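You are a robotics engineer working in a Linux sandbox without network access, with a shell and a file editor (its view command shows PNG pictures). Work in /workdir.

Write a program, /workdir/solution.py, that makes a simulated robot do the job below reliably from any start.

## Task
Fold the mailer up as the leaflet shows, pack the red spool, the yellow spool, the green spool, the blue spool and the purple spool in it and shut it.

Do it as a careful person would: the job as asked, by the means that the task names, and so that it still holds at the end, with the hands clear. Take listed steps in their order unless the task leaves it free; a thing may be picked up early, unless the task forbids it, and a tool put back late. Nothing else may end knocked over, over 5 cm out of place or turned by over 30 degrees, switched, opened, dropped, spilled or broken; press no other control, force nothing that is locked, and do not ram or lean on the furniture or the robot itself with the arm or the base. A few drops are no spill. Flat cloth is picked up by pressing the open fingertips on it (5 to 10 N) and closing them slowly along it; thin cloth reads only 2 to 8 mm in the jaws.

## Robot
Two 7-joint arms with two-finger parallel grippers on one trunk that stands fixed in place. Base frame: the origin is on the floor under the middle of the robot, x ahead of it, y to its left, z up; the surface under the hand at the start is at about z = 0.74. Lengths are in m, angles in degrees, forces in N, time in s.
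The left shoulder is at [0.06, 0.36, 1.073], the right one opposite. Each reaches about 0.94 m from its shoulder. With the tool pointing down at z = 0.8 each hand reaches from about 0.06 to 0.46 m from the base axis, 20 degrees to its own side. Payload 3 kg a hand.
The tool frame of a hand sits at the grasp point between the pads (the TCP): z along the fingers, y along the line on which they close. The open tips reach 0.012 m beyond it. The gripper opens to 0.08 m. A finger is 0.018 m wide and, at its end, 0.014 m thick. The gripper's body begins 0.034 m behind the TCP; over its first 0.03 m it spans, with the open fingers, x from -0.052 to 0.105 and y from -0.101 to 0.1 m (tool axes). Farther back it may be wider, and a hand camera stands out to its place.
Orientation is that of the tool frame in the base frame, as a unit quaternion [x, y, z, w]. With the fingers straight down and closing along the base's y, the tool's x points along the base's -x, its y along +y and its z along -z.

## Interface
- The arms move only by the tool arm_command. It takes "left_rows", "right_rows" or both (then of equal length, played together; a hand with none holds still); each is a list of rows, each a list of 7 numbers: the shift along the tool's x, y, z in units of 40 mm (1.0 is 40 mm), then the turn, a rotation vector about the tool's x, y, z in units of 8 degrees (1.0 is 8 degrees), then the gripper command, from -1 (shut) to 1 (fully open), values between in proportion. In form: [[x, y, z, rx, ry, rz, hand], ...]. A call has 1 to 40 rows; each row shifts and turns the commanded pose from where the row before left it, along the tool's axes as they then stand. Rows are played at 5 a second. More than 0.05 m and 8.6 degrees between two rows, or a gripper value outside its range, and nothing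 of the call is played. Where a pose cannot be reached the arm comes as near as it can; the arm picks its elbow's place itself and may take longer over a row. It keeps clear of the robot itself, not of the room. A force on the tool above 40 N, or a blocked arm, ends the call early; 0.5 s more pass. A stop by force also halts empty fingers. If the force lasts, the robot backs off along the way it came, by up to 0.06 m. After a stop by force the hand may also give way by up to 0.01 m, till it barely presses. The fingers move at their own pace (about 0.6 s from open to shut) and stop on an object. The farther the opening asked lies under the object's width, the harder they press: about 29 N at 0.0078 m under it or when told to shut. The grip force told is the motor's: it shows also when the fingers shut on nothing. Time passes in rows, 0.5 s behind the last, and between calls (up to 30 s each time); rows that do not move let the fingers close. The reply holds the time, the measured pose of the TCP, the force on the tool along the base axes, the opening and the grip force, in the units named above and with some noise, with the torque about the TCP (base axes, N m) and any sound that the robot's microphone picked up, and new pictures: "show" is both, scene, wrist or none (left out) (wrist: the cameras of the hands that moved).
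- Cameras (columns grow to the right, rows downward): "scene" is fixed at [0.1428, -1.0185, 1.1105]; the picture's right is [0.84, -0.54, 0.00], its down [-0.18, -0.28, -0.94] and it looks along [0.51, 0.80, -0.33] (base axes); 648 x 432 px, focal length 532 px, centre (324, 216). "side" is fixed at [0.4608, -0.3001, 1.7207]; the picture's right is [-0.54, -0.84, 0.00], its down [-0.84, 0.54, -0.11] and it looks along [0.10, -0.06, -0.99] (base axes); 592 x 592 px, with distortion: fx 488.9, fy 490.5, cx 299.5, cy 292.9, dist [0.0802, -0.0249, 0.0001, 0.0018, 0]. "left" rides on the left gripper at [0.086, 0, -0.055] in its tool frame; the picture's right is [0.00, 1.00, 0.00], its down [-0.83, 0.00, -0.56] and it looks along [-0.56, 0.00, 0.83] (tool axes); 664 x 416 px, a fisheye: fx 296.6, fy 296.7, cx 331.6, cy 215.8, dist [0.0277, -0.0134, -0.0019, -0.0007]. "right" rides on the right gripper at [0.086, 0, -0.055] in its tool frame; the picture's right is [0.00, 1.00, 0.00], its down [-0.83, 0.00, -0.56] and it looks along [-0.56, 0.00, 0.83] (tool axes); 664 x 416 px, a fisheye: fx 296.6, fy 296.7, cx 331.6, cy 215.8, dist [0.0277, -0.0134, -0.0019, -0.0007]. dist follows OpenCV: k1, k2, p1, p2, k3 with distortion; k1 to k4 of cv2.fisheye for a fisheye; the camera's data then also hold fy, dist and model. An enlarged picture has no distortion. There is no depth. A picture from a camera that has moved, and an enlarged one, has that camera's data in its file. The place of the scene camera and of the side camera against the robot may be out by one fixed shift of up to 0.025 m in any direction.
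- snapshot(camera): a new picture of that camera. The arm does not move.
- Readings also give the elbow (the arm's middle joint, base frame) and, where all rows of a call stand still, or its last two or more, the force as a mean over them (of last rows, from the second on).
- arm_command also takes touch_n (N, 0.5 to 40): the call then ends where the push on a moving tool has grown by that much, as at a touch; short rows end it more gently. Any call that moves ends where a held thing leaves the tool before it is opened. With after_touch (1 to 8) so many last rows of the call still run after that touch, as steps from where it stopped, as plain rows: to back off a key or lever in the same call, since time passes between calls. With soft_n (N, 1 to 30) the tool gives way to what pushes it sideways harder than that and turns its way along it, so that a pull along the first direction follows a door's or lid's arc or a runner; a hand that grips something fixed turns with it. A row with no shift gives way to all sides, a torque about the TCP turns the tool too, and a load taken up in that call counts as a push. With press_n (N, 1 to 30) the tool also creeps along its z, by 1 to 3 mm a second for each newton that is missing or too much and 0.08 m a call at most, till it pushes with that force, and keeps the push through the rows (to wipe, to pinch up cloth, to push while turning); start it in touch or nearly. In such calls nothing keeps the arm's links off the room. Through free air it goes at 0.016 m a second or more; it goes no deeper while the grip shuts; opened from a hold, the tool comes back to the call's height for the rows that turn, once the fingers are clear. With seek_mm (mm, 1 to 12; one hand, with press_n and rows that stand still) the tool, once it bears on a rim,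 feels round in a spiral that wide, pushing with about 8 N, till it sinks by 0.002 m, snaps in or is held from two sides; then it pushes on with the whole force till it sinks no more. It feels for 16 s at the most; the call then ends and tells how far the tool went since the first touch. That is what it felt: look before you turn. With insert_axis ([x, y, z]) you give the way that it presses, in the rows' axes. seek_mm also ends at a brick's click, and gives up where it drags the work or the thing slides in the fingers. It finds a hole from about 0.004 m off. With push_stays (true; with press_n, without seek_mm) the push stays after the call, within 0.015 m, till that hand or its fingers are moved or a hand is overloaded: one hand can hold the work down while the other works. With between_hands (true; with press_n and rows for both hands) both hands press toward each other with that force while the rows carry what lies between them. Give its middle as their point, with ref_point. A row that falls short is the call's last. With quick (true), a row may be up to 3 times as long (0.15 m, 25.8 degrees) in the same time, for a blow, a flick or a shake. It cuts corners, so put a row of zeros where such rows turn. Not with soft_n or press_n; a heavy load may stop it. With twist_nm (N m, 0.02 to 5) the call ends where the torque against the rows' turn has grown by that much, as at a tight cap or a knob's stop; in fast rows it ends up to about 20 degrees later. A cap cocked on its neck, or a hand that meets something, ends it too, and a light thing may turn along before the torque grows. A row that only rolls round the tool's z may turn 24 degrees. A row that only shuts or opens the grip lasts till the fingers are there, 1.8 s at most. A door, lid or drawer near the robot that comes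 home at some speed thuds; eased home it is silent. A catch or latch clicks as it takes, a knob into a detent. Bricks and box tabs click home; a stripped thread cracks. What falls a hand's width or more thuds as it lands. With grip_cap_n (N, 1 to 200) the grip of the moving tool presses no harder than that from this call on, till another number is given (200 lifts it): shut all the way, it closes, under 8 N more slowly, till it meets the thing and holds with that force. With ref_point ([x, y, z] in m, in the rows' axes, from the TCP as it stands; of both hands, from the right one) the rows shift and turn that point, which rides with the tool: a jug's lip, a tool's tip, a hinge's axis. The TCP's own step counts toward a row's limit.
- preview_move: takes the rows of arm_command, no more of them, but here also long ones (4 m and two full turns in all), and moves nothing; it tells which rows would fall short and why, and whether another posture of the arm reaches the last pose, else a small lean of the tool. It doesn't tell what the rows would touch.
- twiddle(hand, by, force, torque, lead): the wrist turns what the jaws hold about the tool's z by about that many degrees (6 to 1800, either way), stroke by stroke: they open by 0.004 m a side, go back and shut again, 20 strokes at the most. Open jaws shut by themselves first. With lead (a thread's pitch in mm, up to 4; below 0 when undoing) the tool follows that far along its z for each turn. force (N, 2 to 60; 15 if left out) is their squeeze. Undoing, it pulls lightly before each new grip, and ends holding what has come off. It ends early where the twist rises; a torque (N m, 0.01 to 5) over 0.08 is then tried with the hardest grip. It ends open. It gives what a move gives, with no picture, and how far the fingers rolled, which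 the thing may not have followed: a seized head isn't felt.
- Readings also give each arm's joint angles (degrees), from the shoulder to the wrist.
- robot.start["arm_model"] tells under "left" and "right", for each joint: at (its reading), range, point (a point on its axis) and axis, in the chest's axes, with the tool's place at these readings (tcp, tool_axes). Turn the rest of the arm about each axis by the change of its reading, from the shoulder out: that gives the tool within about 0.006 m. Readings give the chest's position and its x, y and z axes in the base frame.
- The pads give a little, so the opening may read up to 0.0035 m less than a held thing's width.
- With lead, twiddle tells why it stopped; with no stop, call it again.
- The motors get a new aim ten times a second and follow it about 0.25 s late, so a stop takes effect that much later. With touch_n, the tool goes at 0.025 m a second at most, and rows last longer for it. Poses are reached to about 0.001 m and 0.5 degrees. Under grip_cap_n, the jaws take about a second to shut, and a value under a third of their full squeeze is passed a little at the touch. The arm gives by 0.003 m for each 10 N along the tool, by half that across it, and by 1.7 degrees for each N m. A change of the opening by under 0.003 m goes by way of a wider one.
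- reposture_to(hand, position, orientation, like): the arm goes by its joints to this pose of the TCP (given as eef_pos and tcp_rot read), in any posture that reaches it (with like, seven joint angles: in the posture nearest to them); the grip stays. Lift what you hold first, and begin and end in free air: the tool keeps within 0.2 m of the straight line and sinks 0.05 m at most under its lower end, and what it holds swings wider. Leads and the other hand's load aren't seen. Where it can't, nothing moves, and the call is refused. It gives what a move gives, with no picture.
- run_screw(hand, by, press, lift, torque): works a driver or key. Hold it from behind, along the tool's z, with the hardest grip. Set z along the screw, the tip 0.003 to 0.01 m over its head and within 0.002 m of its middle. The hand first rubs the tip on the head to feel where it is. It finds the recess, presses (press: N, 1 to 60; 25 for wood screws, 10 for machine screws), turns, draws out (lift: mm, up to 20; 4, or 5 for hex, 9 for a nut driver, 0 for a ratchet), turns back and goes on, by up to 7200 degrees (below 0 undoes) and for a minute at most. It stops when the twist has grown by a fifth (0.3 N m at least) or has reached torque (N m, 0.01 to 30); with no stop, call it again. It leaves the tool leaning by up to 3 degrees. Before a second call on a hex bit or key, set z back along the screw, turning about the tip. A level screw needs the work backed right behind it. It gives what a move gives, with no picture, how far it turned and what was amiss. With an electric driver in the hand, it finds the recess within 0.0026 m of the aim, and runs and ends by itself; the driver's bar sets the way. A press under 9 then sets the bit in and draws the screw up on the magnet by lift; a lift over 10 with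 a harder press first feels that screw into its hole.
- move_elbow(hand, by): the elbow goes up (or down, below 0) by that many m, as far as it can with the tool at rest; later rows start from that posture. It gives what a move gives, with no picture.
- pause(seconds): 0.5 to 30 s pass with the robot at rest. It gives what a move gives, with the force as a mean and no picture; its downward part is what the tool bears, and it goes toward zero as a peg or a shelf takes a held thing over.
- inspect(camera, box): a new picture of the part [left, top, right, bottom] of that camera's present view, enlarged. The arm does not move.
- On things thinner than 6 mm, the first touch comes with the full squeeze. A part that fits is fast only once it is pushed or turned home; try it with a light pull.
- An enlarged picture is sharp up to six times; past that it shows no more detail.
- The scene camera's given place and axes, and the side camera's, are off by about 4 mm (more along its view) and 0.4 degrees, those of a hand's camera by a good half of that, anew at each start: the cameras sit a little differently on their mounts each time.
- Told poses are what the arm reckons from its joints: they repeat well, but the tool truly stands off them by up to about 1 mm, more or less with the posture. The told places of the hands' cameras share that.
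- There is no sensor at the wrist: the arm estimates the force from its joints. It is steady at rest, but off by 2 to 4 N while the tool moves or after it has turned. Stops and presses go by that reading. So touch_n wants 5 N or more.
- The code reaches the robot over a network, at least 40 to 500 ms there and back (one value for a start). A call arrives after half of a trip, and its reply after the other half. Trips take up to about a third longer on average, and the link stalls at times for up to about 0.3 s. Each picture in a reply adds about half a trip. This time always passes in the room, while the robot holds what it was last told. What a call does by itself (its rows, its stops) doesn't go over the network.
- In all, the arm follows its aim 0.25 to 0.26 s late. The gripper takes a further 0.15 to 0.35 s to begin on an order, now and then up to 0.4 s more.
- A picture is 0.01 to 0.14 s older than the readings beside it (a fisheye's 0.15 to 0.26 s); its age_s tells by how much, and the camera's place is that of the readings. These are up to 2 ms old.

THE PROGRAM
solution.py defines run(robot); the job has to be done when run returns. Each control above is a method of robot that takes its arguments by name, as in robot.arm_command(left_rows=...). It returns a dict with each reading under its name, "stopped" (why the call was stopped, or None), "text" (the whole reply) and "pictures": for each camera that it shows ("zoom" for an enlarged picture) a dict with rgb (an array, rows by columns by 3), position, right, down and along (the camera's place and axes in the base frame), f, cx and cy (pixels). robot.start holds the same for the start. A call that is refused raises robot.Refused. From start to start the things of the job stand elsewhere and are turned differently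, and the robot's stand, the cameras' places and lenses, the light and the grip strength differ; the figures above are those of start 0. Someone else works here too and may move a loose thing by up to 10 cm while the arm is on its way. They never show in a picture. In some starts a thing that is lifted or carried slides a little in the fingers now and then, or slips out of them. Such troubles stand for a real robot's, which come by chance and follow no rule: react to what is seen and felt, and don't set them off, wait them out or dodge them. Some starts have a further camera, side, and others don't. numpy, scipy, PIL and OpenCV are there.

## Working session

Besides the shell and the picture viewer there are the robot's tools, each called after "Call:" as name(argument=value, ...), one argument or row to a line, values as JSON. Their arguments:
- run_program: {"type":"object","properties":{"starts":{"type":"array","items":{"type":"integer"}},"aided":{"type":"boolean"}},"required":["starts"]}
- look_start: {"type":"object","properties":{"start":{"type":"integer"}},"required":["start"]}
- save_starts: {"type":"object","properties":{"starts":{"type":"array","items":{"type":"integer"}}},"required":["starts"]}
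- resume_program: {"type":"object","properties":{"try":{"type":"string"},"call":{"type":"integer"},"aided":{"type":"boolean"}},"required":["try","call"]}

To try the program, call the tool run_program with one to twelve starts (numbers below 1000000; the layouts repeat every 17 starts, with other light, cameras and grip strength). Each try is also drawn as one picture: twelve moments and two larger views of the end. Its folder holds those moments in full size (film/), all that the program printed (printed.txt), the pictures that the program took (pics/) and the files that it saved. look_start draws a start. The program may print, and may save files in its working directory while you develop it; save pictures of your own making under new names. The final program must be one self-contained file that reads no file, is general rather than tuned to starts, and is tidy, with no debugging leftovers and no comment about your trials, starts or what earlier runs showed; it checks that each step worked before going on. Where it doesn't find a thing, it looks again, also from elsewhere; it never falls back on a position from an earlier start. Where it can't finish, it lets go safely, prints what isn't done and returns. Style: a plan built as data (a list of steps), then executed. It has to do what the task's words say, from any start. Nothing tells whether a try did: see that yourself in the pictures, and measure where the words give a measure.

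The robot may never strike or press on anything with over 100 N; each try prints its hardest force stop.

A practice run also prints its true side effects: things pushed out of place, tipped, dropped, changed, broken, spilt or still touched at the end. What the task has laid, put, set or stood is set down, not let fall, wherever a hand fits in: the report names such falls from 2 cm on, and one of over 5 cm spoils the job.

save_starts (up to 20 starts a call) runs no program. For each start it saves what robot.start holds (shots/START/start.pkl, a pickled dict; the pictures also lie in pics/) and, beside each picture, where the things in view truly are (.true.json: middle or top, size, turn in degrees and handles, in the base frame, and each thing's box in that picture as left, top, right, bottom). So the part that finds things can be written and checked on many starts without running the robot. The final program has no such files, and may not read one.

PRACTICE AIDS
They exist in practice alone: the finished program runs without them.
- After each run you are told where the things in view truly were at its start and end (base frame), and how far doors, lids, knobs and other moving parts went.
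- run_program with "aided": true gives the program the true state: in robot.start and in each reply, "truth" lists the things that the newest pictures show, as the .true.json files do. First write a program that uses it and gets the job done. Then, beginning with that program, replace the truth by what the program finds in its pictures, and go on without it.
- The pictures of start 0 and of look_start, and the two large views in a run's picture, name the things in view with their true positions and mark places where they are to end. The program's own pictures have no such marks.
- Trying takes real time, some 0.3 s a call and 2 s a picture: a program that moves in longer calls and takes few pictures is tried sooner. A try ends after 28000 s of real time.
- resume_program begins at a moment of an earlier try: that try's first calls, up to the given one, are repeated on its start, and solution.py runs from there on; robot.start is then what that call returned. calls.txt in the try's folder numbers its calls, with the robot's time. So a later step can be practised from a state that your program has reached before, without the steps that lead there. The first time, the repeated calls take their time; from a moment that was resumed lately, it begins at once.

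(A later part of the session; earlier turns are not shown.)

```bash
cd /workdir && ./lg 078_start306 | cut -c1-170 | head -190
```

```text
## find the things 0 0
 mounts [2 -1.9 -2.3 -0.2 -0.3 -0.5] [-1.8 -1.9 2 -0.2 0.2 0.1] err [-2.1 0.6 0.3]
## bring the blank between the hands 6 5
 .7 14s 587,-308,-180 t0 | [228 -13 289] F[2 2 -0] o80.2 g0 j-6 | [-312 -3 216] F[1 1 -1] o69.9 g0 j7
 .8 17s 587,-308,-180 t0 | [208 58 75] F[1 0 1] o63.8 g0 j-7 | [-312 -3 216] F[1 1 0] o69.9 g0 j7
 spools l purple[-2.4 3.9]
 .10 20s 587,-308,-180 t0 | [212 57 6] F[2 1 2] o36.5 g42 j-8 | [-312 -3 216] F[1 0 1] o69.9 g0 j7
 .11 22s 587,-308,-180 t0 | [392 -37 38] F[1 0 -0] o36.5 g42 j-6 | [-312 -3 216] F[2 1 -0] o69.9 g0 j7
 .12 24s 587,-308,-180 t0 | [392 -37 6] F[1 0 2] o36.5 g42 j-6 | [-312 -3 216] F[1 1 -1] o69.9 g0 j7
 .13 27s 587,-308,-180 t0 | [393 -37 75] F[1 1 -3] o44.5 g0 j-5 | [-312 -3 216] F[2 0 -0] o69.9 g0 j7
 .14 28s 587,-308,-180 t0 | [393 -36 90] F[2 0 -0] o69.5 g0 j-5 | [-312 -3 216] F[2 1 -0] o69.9 g0 j7
 spools l purple[-1.5 2.4]
 .16 31s 587,-308,-180 t0 | [589 89 214] F[0 0 -1] o69.5 g0 j1 | [-312 -3 216] F[2 0 -0] o69.9 g0 j7
 .17 35s 587,-308,-180 t0 | [588 89 214] F[1 -0 1] o69.5 g0 j1 | [141 -179 73] F[3 -0 0] o63.8 g0 j9
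 spools r blue[-3.9 -1.5]
 .19 39s 587,-308,-180 t0 | [588 89 214] F[1 0 -0] o69.5 g0 j1 | [137 -178 6] F[1 2 1] o36.5 g42 j11
 .20 42s 587,-308,-180 t0 | [588 88 214] F[2 1 0] o69.5 g0 j1 | [-184 -77 38] F[2 -0 -1] o36.5 g42 j13
 .21 43s 587,-308,-180 t0 | [588 89 214] F[1 1 0] o69.5 g0 j1 | [-185 -77 6] F[1 1 2] o36.5 g42 j14
 .22 46s 587,-308,-180 t0 | [588 88 214] F[1 1 0] o69.5 g0 j1 | [-185 -77 74] F[-0 1 1] o44.5 g0 j12
 .23 47s 587,-308,-180 t0 | [588 88 214] F[0 1 -0] o69.5 g0 j1 | [-185 -77 89] F[1 1 -1] o70.7 g0 j12
 spools r green[-5 -0.8] blue[-4 -0.8]
 .25 52s 587,-308,-180 t0 | [154 3 89] F[2 1 0] o69.5 g0 j-15 | [-154 1 89] F[1 -0 0] o70.7 g0 j4
 look27 lr 0.93 err [-1.2 0.9 0.3] 586,-307,-180 
 .28 54s 587,-308,-180 t0 | [153 1 4] F[2 -0 0] o69.5 g0 j-16 | [-152 1 4] F[2 0 0] o70.7 g0 j5
 .29 55s 587,-308,-180 t0 | [153 1 0] F[2 -1 5] o69.5 g0 j-16 | [-152 -0 -0] F[2 1 4] o70.3 g0 j5
 .30 64s 538,-260,145 t0 | [146 1 0] F[5 3 1] o69.5 g0 j-22 | [-145 1 1] F[-4 2 -0] o70.7 g0 j21
 .31 64s 536,-258,144 t0 | [146 1 0] F[6 2 -0] o69.5 g0 j-22 | [-145 1 1] F[-5 1 1] o70.7 g0 j22
 .32 66s 536,-259,144 t0 | [155 2 89] F[1 2 0] o69.5 g0 j-21 | [-154 0 90] F[1 2 1] o70.7 g0 j3
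 look34 lr 0.64 err [-2.1 1.4 0 ] 534,-258,144 
 .35 71s 536,-259,144 t0 | [1 290 91] F[1 1 2] o75.6 g0 j-6 | [-0 -180 90] F[1 2 1] o76.4 g0 j3
 look37 lr 0.88 err [-1.2 1.9 0.1] 535,-257,144 
 .38 73s 536,-259,144 t0 | [-0 290 4] F[1 1 2] o75.6 g0 j-11 | [1 -179 5] F[1 3 -1] o76.4 g0 j5
 .39 75s 536,-259,144 t0 | [1 289 -2] F[0 1 2] o75.6 g0 j-12 | [2 -179 -0] F[-1 3 3] o76.4 g0 j4
 .40 84s 510,-259,107 t0 | [0 281 1] F[-2 5 1] o75.6 g0 j-22 | [1 -172 -0] F[0 -4 2] o76.4 g0 j16
 .41 92s 511,-258,59 t0 | [-2 280 3] F[-4 5 -1] o75.6 g0 j-28 | [-1 -174 0] F[4 -6 8] o75.6 g0 j40
 STOP stopped in row 6 (right hand): the force on the tool passed its limit at 40 N (the readings are from after the stop); the commande
 .42 94s 511,-259,54 t0 | [-1 280 2] F[0 2 1] o75.6 g0 j-28 | [-4 -174 0] F[-1 -0 0] o76.4 g0 j43
 .43 96s 511,-260,48 t0 | [-4 280 1] F[-4 5 -1] o75.6 g0 j-28 | [-1 -173 0] F[1 -5 7] o76.4 g0 j48
 .44 98s 511,-260,48 t0 | [-3 288 90] F[-2 1 -2] o75.6 g0 j-26 | [-4 -181 89] F[-2 -1 1] o76.4 g0 j-18
 look46 lr 0.64 err [-0.7 1.1 -0.1] 510,-259,48 
 .47 103s 511,-260,48 t0 | [-154 1 91] F[-2 2 1] o69.5 g0 j-13 | [152 0 91] F[-3 2 -0] o70.7 g0 j18
 look49 lr 0.81 err [-0.3 0.8 -0 ] 511,-259,48 
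 .50 105s 511,-260,48 t0 | [-153 0 4] F[-1 2 1] o69.5 g0 j-17 | [152 0 4] F[-2 -0 -0] o70.7 g0 j24
 .51 107s 511,-260,48 t0 | [-153 1 0] F[-3 1 5] o69.5 g0 j-17 | [152 1 -0] F[-4 1 6] o70.7 g0 j26
 .52 115s 484,-206,10 t0 | [-146 -1 1] F[-6 -3 3] o69.5 g0 j-26 | [144 2 0] F[4 -0 -1] o70.7 g0 j40
 .53 118s 475,-180,0 t0 | [-146 0 0] F[-5 -2 0] o69.5 g1 j-29 | [144 -1 0] F[3 0 2] o70.7 g0 j44
 .54 120s 475,-180,0 t0 | [-154 -0 90] F[-1 -2 1] o69.5 g0 j-21 | [153 -0 91] F[-4 1 -2] o70.7 g0 j17
 look56 lr 0.57 err [-0.6 0.3 -0.1] 474,-180,-0 
 spot [475 -180 0]
## calibrate the cameras 56 120
 .57 123s 475,-180,0 t0 | [-125 170 130] F[-3 -3 -0] o0.0 g32 j-29 | [125 170 131] F[-2 -2 0] o0.0 g29 j20
 .60 126s 475,-180,0 t0 | [-110 39 131] F[-2 0 1] o0.0 g33 j-19 | [109 38 129] F[-2 -0 1] o0.0 g28 j12
 .63 129s 475,-180,0 t0 | [-130 -40 130] F[-1 0 0] o0.0 g33 j-10 | [131 -40 130] F[-2 -0 1] o0.0 g28 j-18
 mounts [1.4 -1.3 -2.7 -0.3 -0.3 -0.4] [-0.8 -1.2 1.8 -0.3 -0.1 0.2] err [-0.5 1.1 -0.2]
## fold the right side up 65 129
 .66 133s 475,-180,0 t0 | [-48 0 106] F[-4 -2 1] o0.0 g32 j-20 | [148 -2 105] F[-2 -1 2] o0.0 g29 j13
 look68 lr 0.94 err [-0 1.2 -0.1] 475,-179,-0 
 .69 135s 475,-180,0 t0 | [-46 -0 9] F[0 -1 0] o0.0 g33 j-25 | [152 -0 64] F[-3 0 0] o0.0 g28 j33
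 .70 136s 475,-180,0 t0 | [-47 0 5] F[-5 -4 20] o0.0 g32 j-25 | [152 -1 65] F[-3 -0 0] o0.0 g28 j33
 look71 r 0.98 err [0.2 1.7 -0.2] 475,-178,-0 
 .72 138s 475,-180,0 t0 | [-47 0 5] F[-4 -4 18] o0.0 g33 j-25 | [150 -1 5] F[-2 -2 -0] o0.0 g28 j52
 .73 140s 475,-180,0 t0 | [-47 0 5] F[-4 -3 18] o0.0 g32 j-25 | [149 -0 -0] F[-2 -2 4] o0.0 g29 j53
 .74 144s 476,-179,0 rs21 t0 | [-47 1 5] F[-6 -2 18] o0.0 g33 j-25 | [143 -1 16] F[-2 -2 0] o0.0 g28 j49
 .75 148s 476,-179,0 rs138 rbe-5 rfe-5 t0 | [-47 1 5] F[-7 -2 17] o0.0 g32 j-25 | [74 -1 25] F[4 -2 6] o0.0 g28 j61
 .76 153s 476,-179,0 rs139 rbe-10 rfe-10 t0 | [-47 1 5] F[-8 -2 17] o0.0 g33 j-25 | [74 -1 24] F[3 -1 5] o0.0 g28 j61
 .77 156s 476,-179,0 rs80 t0 | [-46 1 5] F[-8 -1 18] o0.0 g32 j-25 | [114 -2 150] F[-2 -2 -0] o0.0 g29 j-11
 look78 r 0.98 err [-0.9 0.6 -0.3] 475,-178,-0 rs73
## fold the left side up 78 156
 .79 158s 476,-179,0 rs80 t0 | [-151 1 105] F[-1 -0 -1] o0.0 g32 j-21 | [45 -1 107] F[-0 -1 -1] o0.0 g28 j43
 .80 163s 436,-213,0 rs57 t0 | [-185 41 105] F[-3 -1 0] o0.0 g33 j-21 | [11 39 107] F[-1 -2 0] o0.0 g29 j-63
 look82 lr 0.98 err [-0.2 0.8 0 ] 436,-212,0 rs62
 .83 165s 436,-213,0 rs57 t0 | [-187 40 66] F[-0 -1 -0] o0.0 g33 j-25 | [45 -1 9] F[-2 0 0] o0.0 g29 j-83
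 .84 167s 436,-213,0 rs57 t0 | [-187 40 66] F[1 -1 -0] o0.0 g32 j-25 | [45 0 5] F[2 -5 25] o0.0 g29 j-84
 look85 l 0.96 err [1.2 -0.5 0.3] 437,-214,0 rs62
 .86 169s 436,-213,0 rs57 t0 | [-152 -1 4] F[-2 2 0] o0.0 g32 j-31 | [45 0 5] F[1 -5 25] o0.0 g28 j-84
 .87 170s 436,-213,0 rs57 t0 | [-151 1 0] F[-7 -2 8] o0.0 g32 j-31 | [45 0 5] F[1 -4 25] o0.0 g28 j-84
 .88 175s 437,-214,0 ls22 rs57 t0 | [-145 0 16] F[-0 -1 1] o0.0 g33 j-30 | [45 -0 5] F[4 -3 24] o0.0 g29 j-84
 .89 179s 437,-214,0 ls138 lbe-6 lfe-6 rs57 t0 | [-76 1 24] F[-11 -2 7] o0.0 g32 j-27 | [45 -0 5] F[4 -3 25] o0.0 g29 j-84
 .90 184s 437,-214,0 ls140 lbe-11 lfe-11 rs57 t0 | [-75 1 24] F[-10 -2 6] o0.0 g32 j-27 | [45 0 5] F[4 -3 25] o0.0 g28 j-84
 .91 186s 437,-214,0 ls80 rs57 t0 | [-116 1 149] F[-1 -1 -1] o0.0 g32 j-18 | [45 0 5] F[4 -2 25] o0.0 g29 j-84
 look92 l 0.67 err [1 3.1 0.1] 438,-211,0 ls78 rs62
## fold the left ears in 92 186
 .93 188s 437,-213,0 ls80 rs57 t0 | [-151 2 104] F[-0 -0 1] o0.0 g32 j-21 | [56 1 107] F[-0 -2 1] o0.0 g28 j-63
 look95 lr 0.93 err [-0.2 1.1 -0.2] 437,-212,-0 ls82 rs60
 .96 190s 437,-213,0 ls80 rs57 t0 | [-118 0 96] F[-4 -1 1] o0.0 g32 j-23 | [58 -0 9] F[-4 -2 2] o0.0 g28 j-82
 .97 192s 437,-213,0 ls80 rs57 t0 | [-118 0 96] F[-3 -2 -1] o0.0 g32 j-23 | [58 0 5] F[-0 -5 24] o0.0 g29 j-82
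 look98 l 0.98 err [1.1 0.4 -0.1] 438,-213,-0 ls79 rs59
 ear lbe 0
 ear lfe 0
 .99 195s 437,-213,0 ls80 rs57 t0 | [-120 116 16] F[-2 1 0] o0.0 g32 j-21 | [58 0 5] F[0 -5 27] o0.0 g28 j-82
 .100 198s 437,-213,0 ls76 lbe161 rs57 t0 | [-71 37 15] F[-2 -1 -0] o0.0 g32 j-18 | [58 0 5] F[-0 -5 24] o0.0 g28 j-82
 .101 201s 437,-213,0 ls76 lbe161 rs57 t0 | [-71 38 15] F[-1 -1 -0] o0.0 g32 j-18 | [58 0 5] F[-1 -4 24] o0.0 g29 j-82
 .102 204s 437,-213,0 ls75 rs57 t0 | [-71 110 69] F[-1 1 2] o0.0 g33 j-21 | [58 0 5] F[-1 -4 24] o0.0 g28 j-82
 .103 206s 437,-213,0 ls75 rs57 t0 | [-118 -105 14] F[-3 -1 1] o0.0 g32 j-19 | [58 0 5] F[-1 -4 24] o0.0 g29 j-82
 .104 210s 444,-216,-3 lfe114 rs57 t0 | [-54 -76 15] F[1 -2 3] o0.0 g32 j-6 | [57 -1 5] F[5 2 24] o0.0 g29 j-82
 .105 213s 444,-216,-3 lfe113 rs57 t0 | [-55 -76 14] F[0 -2 3] o0.0 g33 j-7 | [57 -1 5] F[4 3 23] o0.0 g29 j-82
 .106 214s 444,-216,-3 ls80 lfe62 rs57 t0 | [-63 -113 75] F[-0 2 0] o0.0 g32 j0 | [57 -1 5] F[3 4 23] o0.0 g28 j-82
 .107 216s 444,-215,-3 ls80 lfe62 rs57 t0 | [-118 -13 95] F[-2 -1 1] o0.0 g33 j-20 | [58 -1 5] F[4 2 25] o0.0 g28 j-82
 look108 l 0.88 err [-1.1 -0.3 0 ] 443,-215,-3 ls77 rs58
 ear lbe 92
 ear lfe 62
 .109 218s 443,-215,-3 ls80 lfe62 rs57 t0 | [-116 -106 14] F[-3 -1 1] o0.0 g33 j-13 | [57 -1 5] F[3 3 24] o0.0 g29 j-82
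 .110 222s 443,-215,-3 ls77 lfe132 rs57 t0 | [-57 -64 15] F[1 -3 3] o0.0 g32 j-1 | [57 -1 5] F[3 2 24] o0.0 g28 j-82
 .111 225s 443,-215,-3 ls76 lfe132 rs57 t0 | [-57 -64 15] F[0 -3 2] o0.0 g33 j-1 | [57 -1 5] F[3 2 23] o0.0 g28 j-82
 .112 226s 443,-215,-3 ls74 lfe73 rs57 t0 | [-66 -104 76] F[1 -1 0] o0.0 g32 j5 | [57 -1 5] F[3 3 22] o0.0 g29 j-82
 .113 228s 443,-215,-3 ls74 lfe73 rs57 t0 | [-119 -11 96] F[-1 -1 -1] o0.0 g32 j-17 | [57 -1 5] F[4 1 23] o0.0 g28 j-82
 look114 l 0.96 err [1 0.6 -0.2] 444,-214,-3 ls76 lfe62 rs58
 ear lbe 90
 ear lfe 74
## fold the right ears in 114 228
 .115 230s 442,-215,-3 ls74 lfe73 rs57 t0 | [-60 3 108] F[-1 -1 0] o0.0 g32 j-12 | [149 2 105] F[-2 -0 -1] o0.0 g28 j-63
 look117 lr 0.84 err [1 1.2 0 ] 443,-214,-3 ls75 lfe74 rs52
 .118 232s 442,-215,-3 ls74 lfe73 rs57 t0 | [-61 1 8] F[-4 -1 2] o0.0 g32 j-17 | [115 2 95] F[-2 -2 0] o0.0 g29 j-64
 .119 234s 442,-215,-3 ls78 lfe72 rs57 t0 | [-60 1 5] F[-6 -3 18] o0.0 g33 j-17 | [115 1 96] F[-2 -2 0] o0.0 g28 j-64
 look120 r 0.83 err [0.8 3.3 -0.4] 443,-212,-3 ls75 lfe74 rs51
 ear rbe 2
 ear rfe 0
 .121 236s 444,-214,-2 ls78 lfe72 rs38 rbe-3 t0 | [-59 -0 5] F[-8 -3 17] o0.0 g33 j-17 | [127 114 21] F[15 0 12] o0.0 g29 j-66
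 STOP stopped in row 3 (left hand): the force on the tool passed its limit at 40 N (the readings are from after the stop); the commanded
 .122 237s 439,-200,0 ls83 lbe84 lfe72 rs47 t0 | [-47 7 5] F[0 1 2] o0.0 g0 j-17 | [135 117 19] F[-0 -1 -1] o0.0 g28 j-66
 .123 242s 439,-201,-1 ls84 lbe83 lfe72 rs55 rbe168 t0 | [-46 6 5] F[-6 -4 17] o0.0 g0 j-17 | [83 37 16] F[-3 -1 -0] o0.0 g28 j-61
 .124 244s 439,-202,-1 ls84 lbe83 lfe72 rs55 rbe167 t0 | [-47 6 5] F[-6 -4 17] o0.0 g0 j-17 | [81 38 16] F[-2 0 0] o0.0 g28 j-61
 .125 247s 439,-202,-1 ls84 lbe83 lfe72 rs55 rbe94 t0 | [-46 6 5] F[-6 -5 17] o0.0 g0 j-17 | [86 110 70] F[-1 1 1] o0.0 g29 j-62
 .126 252s 442,-198,-3 ls84 lbe83 lfe72 rs16 rfe-3 t0 | [-44 5 5] F[-6 -2 18] o0.0 g0 j-17 | [131 -106 16] F[2 -3 2] o0.0 g28 j60
 .127 255s 442,-198,-3 ls84 lbe83 lfe71 rs38 t0 | [-44 5 5] F[-5 -1 16] o0.0 g0 j-17 | [66 -67 13] F[-0 -1 2] o0.0 g29 j103
 .128 258s 442,-198,-3 ls84 lbe83 lfe71 rs38 t0 | [-44 5 5] F[-5 -1 16] o0.0 g0 j-17 | [66 -67 13] F[0 -1 2] o0.0 g28 j103
 .129 260s 442,-198,-3 ls84 lbe83 lfe71 rs38 t0 | [-44 5 5] F[-6 1 14] o0.0 g0 j-17 | [77 -102 74] F[-1 -0 -1] o0.0 g28 j42
 .130 262s 442,-198,-3 ls84 lbe83 lfe71 rs38 rbe94 t0 | [-44 5 5] F[-4 1 15] o0.0 g0 j-17 | [129 3 93] F[-1 -2 -1] o0.0 g28 j-1
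 look131 r 0.93 err [-2.5 0.8 0.2] 439,-197,-3 ls75 lfe74 rs40 rbe2
 ear rbe 94
 ear rfe 0
 .132 264s 442,-198,-3 ls84 lbe82 lfe71 rs16 rfe-3 t0 | [-44 5 5] F[-4 -0 15] o0.0 g0 j-17 | [115 -108 14] F[0 -2 4] o0.0 g29 j62
 .133 268s 442,-198,-3 ls84 lbe82 lfe71 rs38 t0 | [-44 5 5] F[-4 -1 17] o0.0 g0 j-17 | [56 -67 13] F[-1 -1 0] o0.0 g28 j103
 .134 270s 442,-199,-3 ls84 lbe82 lfe71 rs38 t0 | [-45 5 5] F[-3 0 16] o0.0 g0 j-17 | [55 -67 13] F[-1 -1 0] o0.0 g28 j104
 .135 272s 442,-199,-3 ls84 lbe82 lfe71 rs38 t0 | [-45 4 5] F[-4 1 16] o0.0 g0 j-17 | [65 -106 75] F[-3 -1 0] o0.0 g28 j44
 .136 274s 442,-199,-3 ls84 lbe82 lfe71 rs38 rbe94 t0 | [-44 4 5] F[-3 -1 17] o0.0 g0 j-17 | [130 3 94] F[-2 -1 -1] o0.0 g28 j-0
 look137 r 0.93 err [0.6 2.5 0.2] 443,-197,-3 ls75 lfe74 rs39 rbe94
 ear rbe 94
 ear rfe 0
 .138 276s 442,-199,-3 ls84 lbe82 lfe71 rs14 rfe-2 t0 | [-44 4 5] F[-3 -2 18] o0.0 g0 j-17 | [114 -106 13] F[-2 -0 2] o0.0 g29 j61
 .139 280s 442,-199,-3 ls84 lbe82 lfe71 rs37 t0 | [-44 4 5] F[-4 -1 16] o0.0 g0 j-17 | [55 -58 15] F[-2 -1 -0] o0.0 g28 j100
 .140 282s 441,-199,-3 ls84 lbe82 lfe71 rs37 t0 | [-44 5 5] F[-3 -1 15] o0.0 g0 j-17 | [54 -57 15] F[-1 -1 -0] o0.0 g29 j100
 .141 284s 441,-199,-3 ls84 lbe82 lfe71 rs37 t0 | [-44 5 5] F[-4 -1 14] o0.0 g0 j-17 | [63 -102 75] F[-0 1 1] o0.0 g28 j43
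 .142 286s 441,-199,-3 ls84 lbe82 lfe71 rs37 rbe94 t0 | [-44 5 5] F[-5 -1 15] o0.0 g0 j-17 | [130 3 94] F[-2 -2 1] o0.0 g29 j0
 look143 r 0.94 err [-0.2 1.3 0.4] 441,-198,-3 ls75 lfe74 rs39 rbe94
 ear rbe 94
 ear rfe 0
TROUBLE Couldn't fold the right ears in: an ear springs back [('fold_ears', 739), ('require', 1332)]
 .144 289s 441,-199,-3 ls84 lbe82 lfe71 rs37 rbe94 t0 | [-44 5 5] F[-4 -0 15] o0.0 g0 j-17 | [130 3 174] F[-2 1 1] o0.0 g29 j0
 .145 292s 440,-198,-2 ls80 lbe82 lfe71 rs37 rbe94 t0 | [-60 5 74] F[-2 0 -0] o0.0 g0 j-14 | [131 2 174] F[-1 1 1] o0.0 g28 j0
 .146 295s 440,-198,-2 ls80 lbe82 lfe71 rs37 rbe94 t0 | [-60 5 75] F[-2 1 1] o0.0 g0 j-14 | [416 166 213] F[-1 -2 1] o69.9 g0 j5
 .147 298s 440,-198,-2 ls80 rs37 rbe94 t0 | [-480 44 213] F[-1 -1 1] o69.9 g0 j4 | [416 166 213] F[-1 -1 0] o69.9 g0 j5
 .148 301s 440,-198,-2 ls80 lbe82 lfe71 rs37 rbe94 t0 | [-136 -25 290] F[-2 1 4] o80.2 g0 j-4 | [283 -31 290] F[1 1 -0] o79.8 g0 j-4
 .151 304s 440,-198,-2 ls80 lbe82 lfe71 rbe94 t0 | [-125 157 290] F[-2 -2 0] o80.2 g0 j-27 | [355 193 291] F[-1 -1 -1] o79.8 g0 j3
 look153 lrlr 0.92 err [1.1 1 -0.4] 441,-197,-2 ls85 lbe86 lfe72 rs40 rbe97
 .154 316s 440,-198,-2 ls80 lbe82 lfe71 rs37 rbe94 t0 | [-59 1 108] F[-3 -1 0] o0.0 g32 j-37 | [148 1 106] F[-0 -2 0] o0.0 g32 j0
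 look156 lr 0.90 err [0.7 0.9 -0.3] 441,-197,-2 ls85 lbe86 lfe72 rs39 rbe96
 .157 318s 440,-198,-2 ls80 lbe82 lfe71 rs37 rbe94 t0 | [-61 2 9] F[-2 0 1] o0.0 g32 j-47 | [114 -1 95] F[-2 -3 -1] o0.0 g33 j0
 .158 320s 440,-198,-2 ls80 lbe82 lfe71 rs37 rbe94 t0 | [-59 2 5] F[-7 -2 20] o0.0 g32 j-47 | [114 -1 95] F[-2 -2 -1] o0.0 g32 j0
 look159 r 0.92 err [-0.1 1 -0.4] 440,-197,-2 ls85 lbe86 lfe72 rs39 rbe96
 ear rbe 94
 ear rfe 0
 .160 322s 441,-198,-2 ls80 lbe82 lfe71 rs16 rfe-3 t0 | [-59 1 5] F[-6 -3 20] o0.0 g32 j-47 | [116 -108 14] F[-1 -0 2] o0.0 g32 j63
 .161 326s 441,-198,-2 ls80 lbe82 lfe71 rs37 t0 | [-59 1 5] F[-6 -2 19] o0.0 g32 j-47 | [53 -69 14] F[-1 0 0] o0.0 g32 j103
 .162 328s 441,-198,-2 ls80 lbe82 lfe71 rs37 t0 | [-58 1 5] F[-6 -2 18] o0.0 g33 j-47 | [54 -69 14] F[-1 1 0] o0.0 g33 j103
 .163 330s 441,-199,-2 ls80 lbe82 lfe71 rs37 t0 | [-59 1 5] F[-5 0 17] o0.0 g33 j-47 | [62 -106 75] F[-2 0 -0] o0.0 g33 j42
 .164 332s 441,-199,-2 ls80 lbe82 lfe71 rs37 rbe94 t0 | [-59 1 5] F[-4 -2 17] o0.0 g32 j-47 | [112 -1 95] F[-1 -3 0] o0.0 g32 j-0
 look165 r 0.87 err [1.9 2.1 0.2] 443,-197,-2 ls85 lbe86 lfe72 rs39 rbe94
 ear rbe 94
 ear rfe 120
## lift the front wall 165 332
 .166 335s 440,-198,-2 ls80 lbe82 lfe71 rs37 rbe94 t0 | [-151 2 104] F[-2 -1 0] o0.0 g32 j-36 | [66 33 106] F[-2 -1 1] o0.0 g32 j29
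 .167 339s 440,-198,-2 ls80 lbe82 lfe71 rs37 rbe94 t0 | [-151 2 104] F[-2 -2 0] o0.0 g33 j-36 | [66 33 106] F[-1 -1 0] o0.0 g32 j-63
 look169 lr 0.91 err [0.4 1.4 -0.4] 440,-197,-2 ls81 lbe86 lfe73 rs39 rbe95 rfe120
 .170 342s 440,-198,-2 lbe82 lfe71 rs42 rbe94 t0 | [-20 -193 66] F[-4 -1 0] o0.0 g32 j-43 | [63 31 15] F[-6 -2 23] o0.0 g32 j-81
 STOP stopped in row 6 (right hand): the force on the tool passed its limit at 42 N (the readings are from after the stop); the commande
 .171 343s 440,-198,-2 lbe82 lfe71 rs41 rbe93 t0 | [-20 -192 65] F[-1 -2 -0] o0.0 g33 j-43 | [62 32 14] F[-3 -2 6] o3.8 g5 j-83
 STOP stopped in row 10 (right hand): the force on the tool passed its limit at 43 N (the readings are from after the stop); the command
 .172 346s 440,-199,-2 lbe82 lfe71 rs38 rbe86 t0 | [-21 -194 66] F[-2 -2 0] o0.0 g32 j-43 | [61 34 13] F[-0 -2 -1] o0.0 g0 j-82
 STOP stopped in row 5 (right hand): the force on the tool passed its limit at 40 N (the readings are from after the stop); the commande
 .173 348s 440,-199,-2 lbe82 lfe71 rs39 rbe87 t0 | [-21 -194 66] F[-2 -2 1] o0.0 g32 j-43 | [59 34 10] F[-1 -0 1] o0.0 g0 j-83
TROUBLE Couldn't lift the front wall: stopped in row 5 (right hand): the force on the tool passed its limit at 40 N (the readings are from after the stop); th [('lift_fro
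 .174 350s 440,-199,-2 ls80 lbe82 rs39 rbe86 t0 | [-22 -194 146] F[-1 -1 -2] o0.0 g32 j-33 | [59 34 10] F[0 -0 1] o0.0 g0 j-83
 .175 353s 440,-199,-2 ls80 lbe82 rs39 rbe86 t0 | [-22 -194 145] F[-2 -1 -1] o0.0 g32 j-33 | [63 31 90] F[-2 -1 0] o0.0 g0 j-67
 .176 356s 440,-199,-2 ls80 lbe82 lfe71 rs39 rbe86 t0 | [-22 -194 145] F[-3 -1 0] o0.0 g32 j-33 | [417 165 211] F[0 -0 0] o69.5 g0 j-47
 .177 360s 440,-199,-2 ls80 rs39 rbe86 t0 | [-482 44 215] F[-1 -0 0] o69.9 g0 j11 | [417 165 211] F[-2 0 2] o69.5 g0 j-47
 .178 363s 440,-199,-2 ls80 lbe82 lfe71 rs39 rbe86 t0 | [-138 -25 289] F[0 -0 -0] o80.2 g0 j25 | [282 -30 290] F[-1 1 1] o79.4 g0 j-37
 .181 366s 440,-199,-2 ls80 lbe82 lfe71 rbe86 t0 | [-125 155 291] F[-2 -1 -1] o80.2 g0 j30 | [355 192 291] F[-0 -2 -2] o79.4 g0 j-46
 look183 lrlr 0.85 err [0.9 -0.1 -0.5] 441,-199,-3 ls82 lbe86 lfe73 rs43 rfe120
 .184 376s 440,-199,-2 ls80 lbe82 lfe71 rs39 rbe86 t0 | [-148 2 105] F[-1 -1 -1] o0.0 g32 j33 | [68 28 106] F[-3 -3 1] o0.0 g24 j-63
```

```bash
cd /workdir; for s in 308 309 310 316 320 322; do echo == $s; ./lg 078_start$s | grep -E '^##|STOP|TEXT' | cut -c1-90 | tr '\n' ';' | sed 's/## //g; s/the //g'; echo; done; cat t8.py; cat t7.py | head -70
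```

```text
== 308
find things 0 0;bring blank between hands 6 7;calibrate cameras 41 94;fold right side up 50 105;fold left side up 63 135;fold left ears in 77 167;fold right ears in 93 202;lift front wall 115 249;roll inner wall over 125 270;seat tabs 137 295; TEXT heard: click, click;raise back wall and lid 142 312;fold wings and flap in 157 345;pack red spool 175 423;pack yellow spool 189 448;pack green spool 203 472;pack blue spool 217 496;pack purple spool 231 522;count spools in box 245 548;shut lid 248 551;take hands away 268 592;
== 309
find things 0 0;bring blank between hands 6 6;calibrate cameras 43 86;fold right side up 52 95;fold left side up 65 121;fold left ears in 79 150;fold right ears in 95 180;lift front wall 111 210;roll inner wall over 122 229;seat tabs 134 251; TEXT heard: click, click;raise back wall and lid 139 267;fold wings and flap in 154 297;pack red spool 172 371;pack yellow spool 186 392;pack green spool 200 413;pack blue spool 214 435;pack purple spool 228 458;count spools in box 242 481;shut lid 245 483;take hands away 265 520;
== 310
find things 0 0;bring blank between hands 6 6;calibrate cameras 43 81;fold right side up 52 91;fold left side up 65 119;fold left ears in 79 149;fold right ears in 95 180;lift front wall 111 212;roll inner wall over 125 242;seat tabs 137 265; TEXT heard: click, click;raise back wall and lid 142 281;fold wings and flap in 157 312;pack red spool 175 392;pack yellow spool 189 416;pack green spool 203 439;pack blue spool 217 459;pack purple spool 231 482;count spools in box 245 506;shut lid 248 508;take hands away 268 546;
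== 316
find things 0 0;bring blank between hands 6 5;calibrate cameras 61 117;fold right side up 70 126;fold left side up 83 153;fold left ears in 97 181;fold right ears in 113 210;lift front wall 135 252;roll inner wall over 145 270;seat tabs 157 292; TEXT heard: click, click;raise back wall and lid 162 308;fold wings and flap in 177 338;pack red spool 195 412;pack yellow spool 209 433;pack green spool 223 453;pack blue spool 237 472;pack purple spool 251 494;count spools in box 265 518;shut lid 268 520;take hands away 288 556;
== 320
find things 0 0;bring blank between hands 6 5;calibrate cameras 41 79;fold right side up 50 88; STOP stopped in row 4 (right hand): force on tool passed its limit at 40 N (r;fold left side up 64 116;fold left ears in 78 146;fold right ears in 94 176;lift front wall 110 207;roll inner wall over 125 236;seat tabs 137 258; TEXT heard: click, click;raise back wall and lid 142 275;fold wings and flap in 157 305;pack red spool 175 380;pack yellow spool 189 402;pack green spool 203 423;pack blue spool 217 443;pack purple spool 231 466;count spools in box 245 488;shut lid 248 490;take hands away 268 526;
== 322
find things 0 0;bring blank between hands 6 7; STOP stopped in row 39 (left hand): force on tool passed its limit at 40 N (r;calibrate cameras 82 184;fold right side up 91 195;fold left side up 104 224;fold left ears in 118 256;fold right ears in 134 289;lift front wall 150 322;roll inner wall over 160 342;seat tabs 172 367; TEXT heard: click, click;raise back wall and lid 177 385;fold wings and flap in 192 418;pack red spool 210 495;pack yellow spool 224 520;pack green spool 238 544;pack blue spool 252 567;pack purple spool 266 594;count spools in box 280 620;shut lid 283 623;take hands away 303 663;
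__name__='x'; exec(open('t7.py').read())
ims=[]
for s in map(int,sys.argv[1:]) if sys.argv[1:] else range(17):
    t=time.time(); j=test(s); ims.append(pic(j,f"{s} {''.join(j.ev)}")); print(s,''.join(j.ev),j.bad,f'{(time.time()-t)/len(j.ev):.2f}s',*[f"g{GRIPS.index(g)}{np.int32(w[-1].pose)}" for g,w in j.carries])
sheet(ims,5)
exec(open('lk.py').read())
from collections import Counter
M=pickle.load(open('tmp/maps.pkl','rb'))
mid=lambda m: Frame(*m['frame']).to_base(MIDDLE)[:2]
class FA:
    aim={h:ASIDE[h] for h in HANDS}
    def __getattr__(s,k): return lambda *a,**k: 0
def pick(job,hand,c,yaw):
    job.ev.append('p')
    d=apart(job.spools[c],SHOULDER[hand])
    if not 290<d<800: job.bad.append(f'reach {hand} {d:.0f}')
def put(*a): pass
def slide(job,grip,way):
    job.ev.append('S' if len(grip)>1 else 'h'); job.frame=Frame(*way[-1].pose+job.r.normal(size=3)*((1,1,.5) if len(grip)>1 else (3,3,2))); job.carries.append((grip,way))
Job.look_at_spools=lambda s,h: s.spools
SP={}
_pc=plan_carries; PC={}
def plan_carries(f,g,c):
    k=tuple(f.pose)
    if k not in PC: PC[k]=_pc(f,g,c)
    return PC[k]
_cs=choose_spot
def choose_spot(job):
    if job.n not in SP: SP[job.n]=_cs(job)
    return SP[job.n]
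def make(seed,jit=25):
    r=np.random.default_rng(seed); n=seed%17; m=M[n]; j=Job.__new__(Job); j.n=n; j.r=r; j.cluttered=m['cluttered']; j.arms=FA(); j.ev=[]; j.bad=[]; j.carries=[]
    flip=r.random()<.4; base=np.sum(cover(Frame(*m['frame']),BLANK)&j.cluttered)
    for tries in range(200):
        flip&=tries<20
        c=m['frame'][:2]+r.uniform(-jit,jit,2); j.frame=Frame(*c,wrap(r.uniform(-35,35)+180*flip))
        if seed<17: j.frame=Frame(*m['frame'])
        if np.sum(cover(j.frame,BLANK)&j.cluttered)<base+60: break
    j.spools={}; rm=room_from(j.cluttered)
    for k in PLACES:
        for tries in range(999):
            o=M[r.integers(17)]; p=c+o['spools'][k]-o['frame'][:2]+r.uniform(-20,20,2)
            if seed<17: p=m['spools'][k]; break
            if 310<p[0]<790 and p[1]>-680 and rm[cell_of(p)]>50 and all(apart(p,q)>70 for q in j.spools.values()) and abs(j.frame.from_base([*p,0])[0])>90: break
        j.spools[k]=p
    j.start=j.frame,dict(j.spools); return j
def test(seed,jit=25):
    j=make(seed,jit)
    try: bring_blank(j)
    except Trouble as t: j.bad.append(str(t)[:22])
    tall=j.cluttered&(GRID[...,0]>500); depth=room_from(~tall); rm=room_from(tall)-depth
    d0=depth[cover(j.start[0],BLANK)].max(); dd=max([depth[cover(p,BLANK)].max(initial=0) for g,w in j.carries for p in w],default=0)
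    if dd>d0+16: j.bad.append(f'blank in {dd:.0f}')
    hd=min([rm[cell_of(touching(p,h,t,8)[:2]+s*np.array([-sin(a),cos(a)]))] for g,w in j.carries for p in w for h,t in g.items() for a in [touching(p,h,t)[3]] for s in(-t.opening/2-10,t.opening/2+10)],default=99)
    if hd<0: j.bad.append(f'hand in {-hd:.0f}')
    for k,p in j.spools.items():
        h='left' if reaches('left',p) and j.frame.from_base([*p,0])[0]<0 else 'right'; d=apart(p,SHOULDER[h])
        if not 290<d<800: j.bad.append(f'packreach {h} {d:.0f}')
    return j
def pic(j,t):
    im=np.full(GRID.shape,255,'u1'); im[j.cluttered]=(120,120,120); im[cover(j.start[0],BLANK)]=(200,220,240)
    P=lambda p: np.int32((np.array(p)[...,:2]-GRID[0,0,:2])/CELL)[...,::-1]
    for g,w in j.carries:
        for p in w[::6]+w[-1:]: cv2.polylines(im,[P(p.to_base([(x,y,0) for x,y in BLANK]))],True,(190,190,190))
        for h,tt in g.items(): cv2.polylines(im,[P([touching(p,h,tt) for p in w])],False,(255,0,0) if h=='left' else (0,0,255),2)
    for c,p in j.start[1].items(): im[distance_from(p)<10]=PAL[KINDS.index(c)]; im[distance_from(j.spools[c])<19]=PAL[KINDS.index(c)]
    im=np.ascontiguousarray(im[::-1,::-1]); cv2.putText(im,t,(5,190),0,.4,(0,0,0),1); im[0]=0; im[:,0]=0; return im
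if __name__=='__main__':
    N=int(sys.argv[1]); ims=[]; C=Counter()
    for s in range(N):
        if os.getenv('FLIP') and abs(make(s).frame.heading)<90: continue
        j=test(s,int(sys.argv[2]) if len(sys.argv)>2 else 25); flip=abs(j.start[0].heading)>90; C['flip' if flip else 'norm']+=1
        C[len(j.carries)]+=1
        if j.bad:
            C[(flip,j.bad[0][:7])]+=1
```

```bash
cd /workdir && ./lg 078_start322 | sed -n '/## bring/,/## calib/p' | grep -vE 'o3[0-9]\.[0-9] g|o44|spools' | cut -c1-130; ./lg 078_start320 | sed -n '/## seat/,/## raise/p' | cut -c1-150;  ./lg 078_start320 | grep -E 'wt[0-9]' | tail -3 | cut -c1-120
```

```text
## bring the blank between the hands 6 7
 .7 17s 546,-307,159 t0 | [231 32 289] F[-1 -1 3] o80.0 g0 j-4 | [-276 -153 215] F[1 2 0] o70.0 g0 j-6
 .8 19s 546,-307,159 t0 | [221 38 75] F[0 -1 4] o64.0 g0 j-2 | [-276 -153 216] F[-1 0 -1] o70.0 g0 j-7
 .13 30s 546,-307,159 t0 | [376 78 74] F[1 -2 1] o45.2 g0 j-2 | [-276 -153 215] F[1 1 -1] o70.0 g0 j-6
 .14 32s 546,-307,159 t0 | [376 78 90] F[1 0 2] o70.4 g0 j-2 | [-276 -153 215] F[-0 2 0] o70.0 g0 j-7
 .16 36s 546,-307,159 t0 | [531 255 214] F[0 -1 2] o70.4 g0 j-0 | [-276 -153 215] F[1 2 -2] o70.0 g0 j-7
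 .17 40s 546,-307,159 t0 | [531 255 214] F[-0 -1 2] o70.4 g0 j-0 | [232 -166 73] F[-1 1 -0] o64.0 g0 j-19
 .23 52s 546,-307,159 t0 | [531 254 214] F[-0 -1 2] o70.4 g0 j-0 | [356 152 91] F[0 0 -2] o70.0 g0 j-21
 .25 55s 546,-307,159 t0 | [532 253 215] F[0 -2 4] o70.4 g0 j-1 | [356 152 90] F[1 2 -2] o70.0 g0 j-21
 .26 60s 546,-307,159 t0 | [532 253 215] F[-0 -1 1] o70.4 g0 j-1 | [-195 -63 73] F[1 0 -0] o64.0 g0 j-12
 .32 71s 546,-307,159 t0 | [532 253 215] F[-0 -1 1] o70.4 g0 j-1 | [-217 -73 91] F[-0 0 1] o69.6 g0 j-11
 .34 76s 546,-307,159 t0 | [154 2 89] F[-0 0 4] o70.4 g0 j-11 | [-153 -0 90] F[-2 0 -1] o69.6 g0 j-10
 look36 lr 0.98 err [-0.5 0.8 0.3] 545,-306,159 
 .37 79s 546,-307,159 t0 | [154 1 5] F[1 -3 3] o70.4 g0 j-12 | [-152 -0 3] F[-1 2 -2] o69.6 g0 j-28
 .38 81s 546,-307,159 t0 | [153 2 0] F[1 -4 8] o70.4 g0 j-13 | [-151 0 0] F[-2 3 4] o69.6 g1 j-28
 .39 85s 546,-282,147 t0 | [145 2 0] F[2 -1 5] o70.4 g1 j-15 | [-145 -0 1] F[-8 1 1] o69.6 g0 j-26
 .40 87s 546,-282,147 t0 | [153 2 90] F[-1 -2 5] o70.4 g0 j-14 | [-153 1 91] F[0 2 -1] o69.6 g0 j-6
 look42 lr 0.98 err [-0.6 0.9 0.5] 545,-281,148 
 .43 92s 546,-282,147 t0 | [152 2 90] F[0 -0 6] o70.4 g0 j-14 | [-260 -220 216] F[-0 1 -2] o69.6 g0 j-5
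 .44 96s 546,-282,147 t0 | [295 210 75] F[1 -2 1] o64.4 g0 j-0 | [-259 -220 216] F[-2 1 0] o69.6 g0 j-5
 .50 107s 546,-282,147 t0 | [316 222 89] F[1 -1 3] o70.0 g0 j0 | [-259 -220 216] F[-1 -0 -1] o69.6 g0 j-5
 .52 111s 546,-282,147 t0 | [316 222 89] F[0 -0 3] o70.0 g0 j0 | [-259 -222 215] F[-2 0 -0] o69.6 g0 j-6
 .53 112s 546,-282,147 t0 | [330 143 75] F[0 -1 3] o64.0 g0 j0 | [-259 -221 215] F[-1 0 -0] o69.6 g0 j-5
 .59 124s 546,-282,147 t0 | [343 144 89] F[2 -2 2] o69.6 g0 j1 | [-259 -221 215] F[-1 1 0] o69.6 g0 j-5
 .61 130s 546,-282,147 t0 | [-2 290 90] F[2 0 2] o75.6 g0 j-4 | [2 -180 90] F[-3 1 -1] o75.6 g0 j-28
 look63 lr 0.94 err [-1.9 0.5 0.4] 544,-282,147 
 .64 133s 546,-282,147 t0 | [-3 289 4] F[1 0 2] o75.6 g0 j-3 | [1 -180 4] F[-1 1 -1] o75.6 g0 j-33
 .65 134s 546,-282,147 t0 | [-3 289 -2] F[1 1 2] o75.6 g0 j-3 | [0 -180 0] F[-2 0 2] o76.0 g1 j-33
 STOP stopped in row 39 (left hand): the force on the tool passed its limit at 40 N (the readings are from after the stop); the co
 .66 143s 519,-258,113 t0 | [-2 281 1] F[-0 -0 4] o75.6 g0 j-14 | [1 -173 1] F[-2 -0 0] o75.6 g0 j-29
 .67 144s 521,-256,110 t0 | [-3 280 0] F[-1 4 6] o75.2 g0 j-15 | [0 -173 1] F[-1 -7 0] o75.6 g0 j-28
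 .68 153s 496,-256,68 t0 | [-3 279 0] F[0 6 4] o75.2 g0 j-23 | [0 -173 1] F[0 -6 -1] o75.6 g0 j-22
 .69 157s 496,-256,52 t0 | [0 280 0] F[-1 4 4] o75.6 g0 j-25 | [-3 -173 1] F[-1 -7 -0] o75.6 g0 j-15
 .70 159s 495,-256,52 t0 | [1 287 89] F[3 -1 3] o75.6 g0 j-22 | [-2 -182 90] F[-1 0 -1] o75.6 g0 j6
 look72 lr 0.95 err [0.8 0.3 -0.5] 496,-256,52 
 .73 165s 495,-256,52 t0 | [-154 1 90] F[2 2 1] o69.6 g0 j-10 | [153 -0 90] F[-1 -2 -2] o69.6 g0 j-18
 look75 lr 0.99 err [-0.5 0.2 -0.2] 495,-256,52 
 .76 167s 495,-256,52 t0 | [-153 2 4] F[2 1 3] o69.6 g0 j-13 | [153 -1 5] F[-2 -0 -3] o69.6 g0 j-25
 .77 169s 495,-256,52 t0 | [-153 1 -0] F[0 2 6] o69.6 g0 j-13 | [152 0 0] F[-0 0 4] o69.6 g0 j-25
 .78 178s 471,-203,14 t0 | [-145 -1 0] F[-5 -1 3] o69.6 g0 j-23 | [144 1 1] F[7 -2 -1] o69.6 g0 j-19
 .79 181s 475,-179,0 t0 | [-145 0 0] F[-5 0 4] o69.6 g1 j-26 | [145 -1 1] F[6 -0 -1] o69.6 g0 j-15
 .80 184s 475,-179,0 t0 | [-152 -0 91] F[1 1 3] o69.6 g0 j-19 | [153 -1 90] F[-0 -1 -3] o69.6 g0 j-5
 look82 lr 0.99 err [-0 0 0.1] 475,-179,0 
 spot [475 -180 0]
## calibrate the cameras 82 184
## seat the tabs 137 258
 TEXT heard: click, click
 .138 262s 488,-230,-9 wt80 iw99 rbe87 t0 | [-12 -63 6] F[-0 -1 13] o11.6 g0 j-21 | [64 108 5] F[2 4 19] o0.0 g0 j-70
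 .139 269s 488,-230,-9 wt82 iw97 rbe87 t0 | [-12 -64 5] F[-1 -1 13] o10.5 g1 j-21 | [64 108 5] F[2 4 18] o0.0 g0 j-70
 .140 271s 488,-230,-9 wt82 iw97 rbe87 t0 | [-12 -64 66] F[3 0 -2] o29.6 g0 j-21 | [64 108 5] F[3 3 19] o0.0 g0 j-70
 .141 273s 488,-230,-9 wt82 iw97 rbe87 t0 | [-12 -63 48] F[-4 -2 19] o0.0 g29 j-22 | [64 108 5] F[2 4 18] o0.0 g0 j-70
 .142 275s 488,-230,-9 wt82 iw96 rbe87 t0 | [-12 -65 65] F[3 1 -1] o0.0 g30 j-21 | [64 108 5] F[2 4 19] o0.0 g0 j-70
## raise the back wall and the lid 142 275
 .264 521s 483,-230,-10 wt82 iw97 bw87 l94 f86 rw103 t0 | [-17 -100 60] F[-0 2 1] o75.5 g0 j-23 | [19 38 29] F[1 2 7] o7
 .265 523s 483,-230,-10 wt82 iw97 bw87 l94 f86 t0 | [-17 -100 60] F[0 1 1] o75.5 g0 j-23 | [19 44 101] F[1 1 2] o79.6 g0
 .271 531s 483,-230,-10 wt82 bw87 l94 lw103 t0 | [-171 70 215] F[1 1 -1] o59.5 g0 j-4 | [366 173 215] F[-0 1 2] o69.7 g0
```

```bash
cd /workdir && for d in runs/067_* runs/078_*; do r=$(basename $d); echo -n "$r "; ./lg $r | sed -n '/## seat/,/## raise/p' | grep '^ \.' | tail -3 | awk -F'|' '{split($1,a," "); s=""; for(i in a) if (a[i] ~ /^(wt|iw|fw)/) s=s" "a[i]; printf "%s %s ;", s, (NR==2? $2:"")}'; echo; done | cut -c1-150
```

```text
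067_start140  wt84 iw95  ; wt85 iw94  [-11 -63 48] F[-9 -9 22] o0.0 g27 j-18  ; wt85 iw94  ;
067_start142  wt82 iw97  ; wt83 iw96  [-6 -63 48] F[-6 -6 19] o0.0 g24 j-15  ; wt84 iw95  ;
067_start143  wt83 iw96  ; wt83 iw96  [-5 -63 48] F[-3 -0 18] o0.0 g23 j-14  ; wt84 iw95  ;
067_start144  wt83 iw96  ; wt84 iw95  [-13 -64 48] F[-5 -0 18] o0.0 g20 j-16  ; wt84 iw95  ;
067_start145  wt84 iw95  ; wt85 iw94  [-10 -62 48] F[-6 -5 25] o0.0 g25 j-23  ; wt85 iw94  ;
067_start147  wt84 iw95  ; wt85 iw94  [-10 -63 48] F[-11 -1 26] o0.0 g25 j-11  ; wt85 iw94  ;
067_start148  wt84 iw95  ; wt85 iw94  [-8 -62 48] F[-7 -1 20] o0.0 g26 j-20  ; wt85 iw94  ;
067_start149  wt84 iw95  ; wt85 iw94  [-11 -63 48] F[-7 -3 20] o0.0 g30 j-20  ; wt86 iw94  ;
067_start151  wt84 iw95  ; wt84 iw95  [-10 -63 48] F[-6 -6 17] o0.0 g31 j-10  ; wt84 iw95  ;
067_start152  wt81 iw98  ; wt84 iw95  [-12 -62 48] F[-8 -2 25] o0.0 g24 j4  ; wt84 iw94  ;
078_start306 
078_start308  wt84 iw95  ; wt84 iw95  [-10 -64 48] F[-6 -7 18] o0.0 g26 j-13  ; wt84 iw95  ;
078_start309  wt86 iw93  ; wt86 iw93  [-10 -63 48] F[-10 -6 23] o0.0 g22 j-12  ; wt86 iw93  ;
078_start310  wt84 iw95  ; wt85 iw94  [-12 -62 49] F[-13 -2 19] o0.0 g29 j-17  ; wt86 iw94  ;
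078_start313 
078_start316  wt82 iw96  ; wt83 iw96  [-11 -63 48] F[-6 -0 20] o0.0 g28 j-7  ; wt83 iw96  ;
078_start320  wt82 iw97  ; wt82 iw97  [-12 -63 48] F[-4 -2 19] o0.0 g29 j-22  ; wt82 iw96  ;
078_start322  wt83 iw96  ; wt84 iw95  [-9 -63 48] F[-7 -3 22] o0.0 g31 j-23  ; wt84 iw95  ;
```

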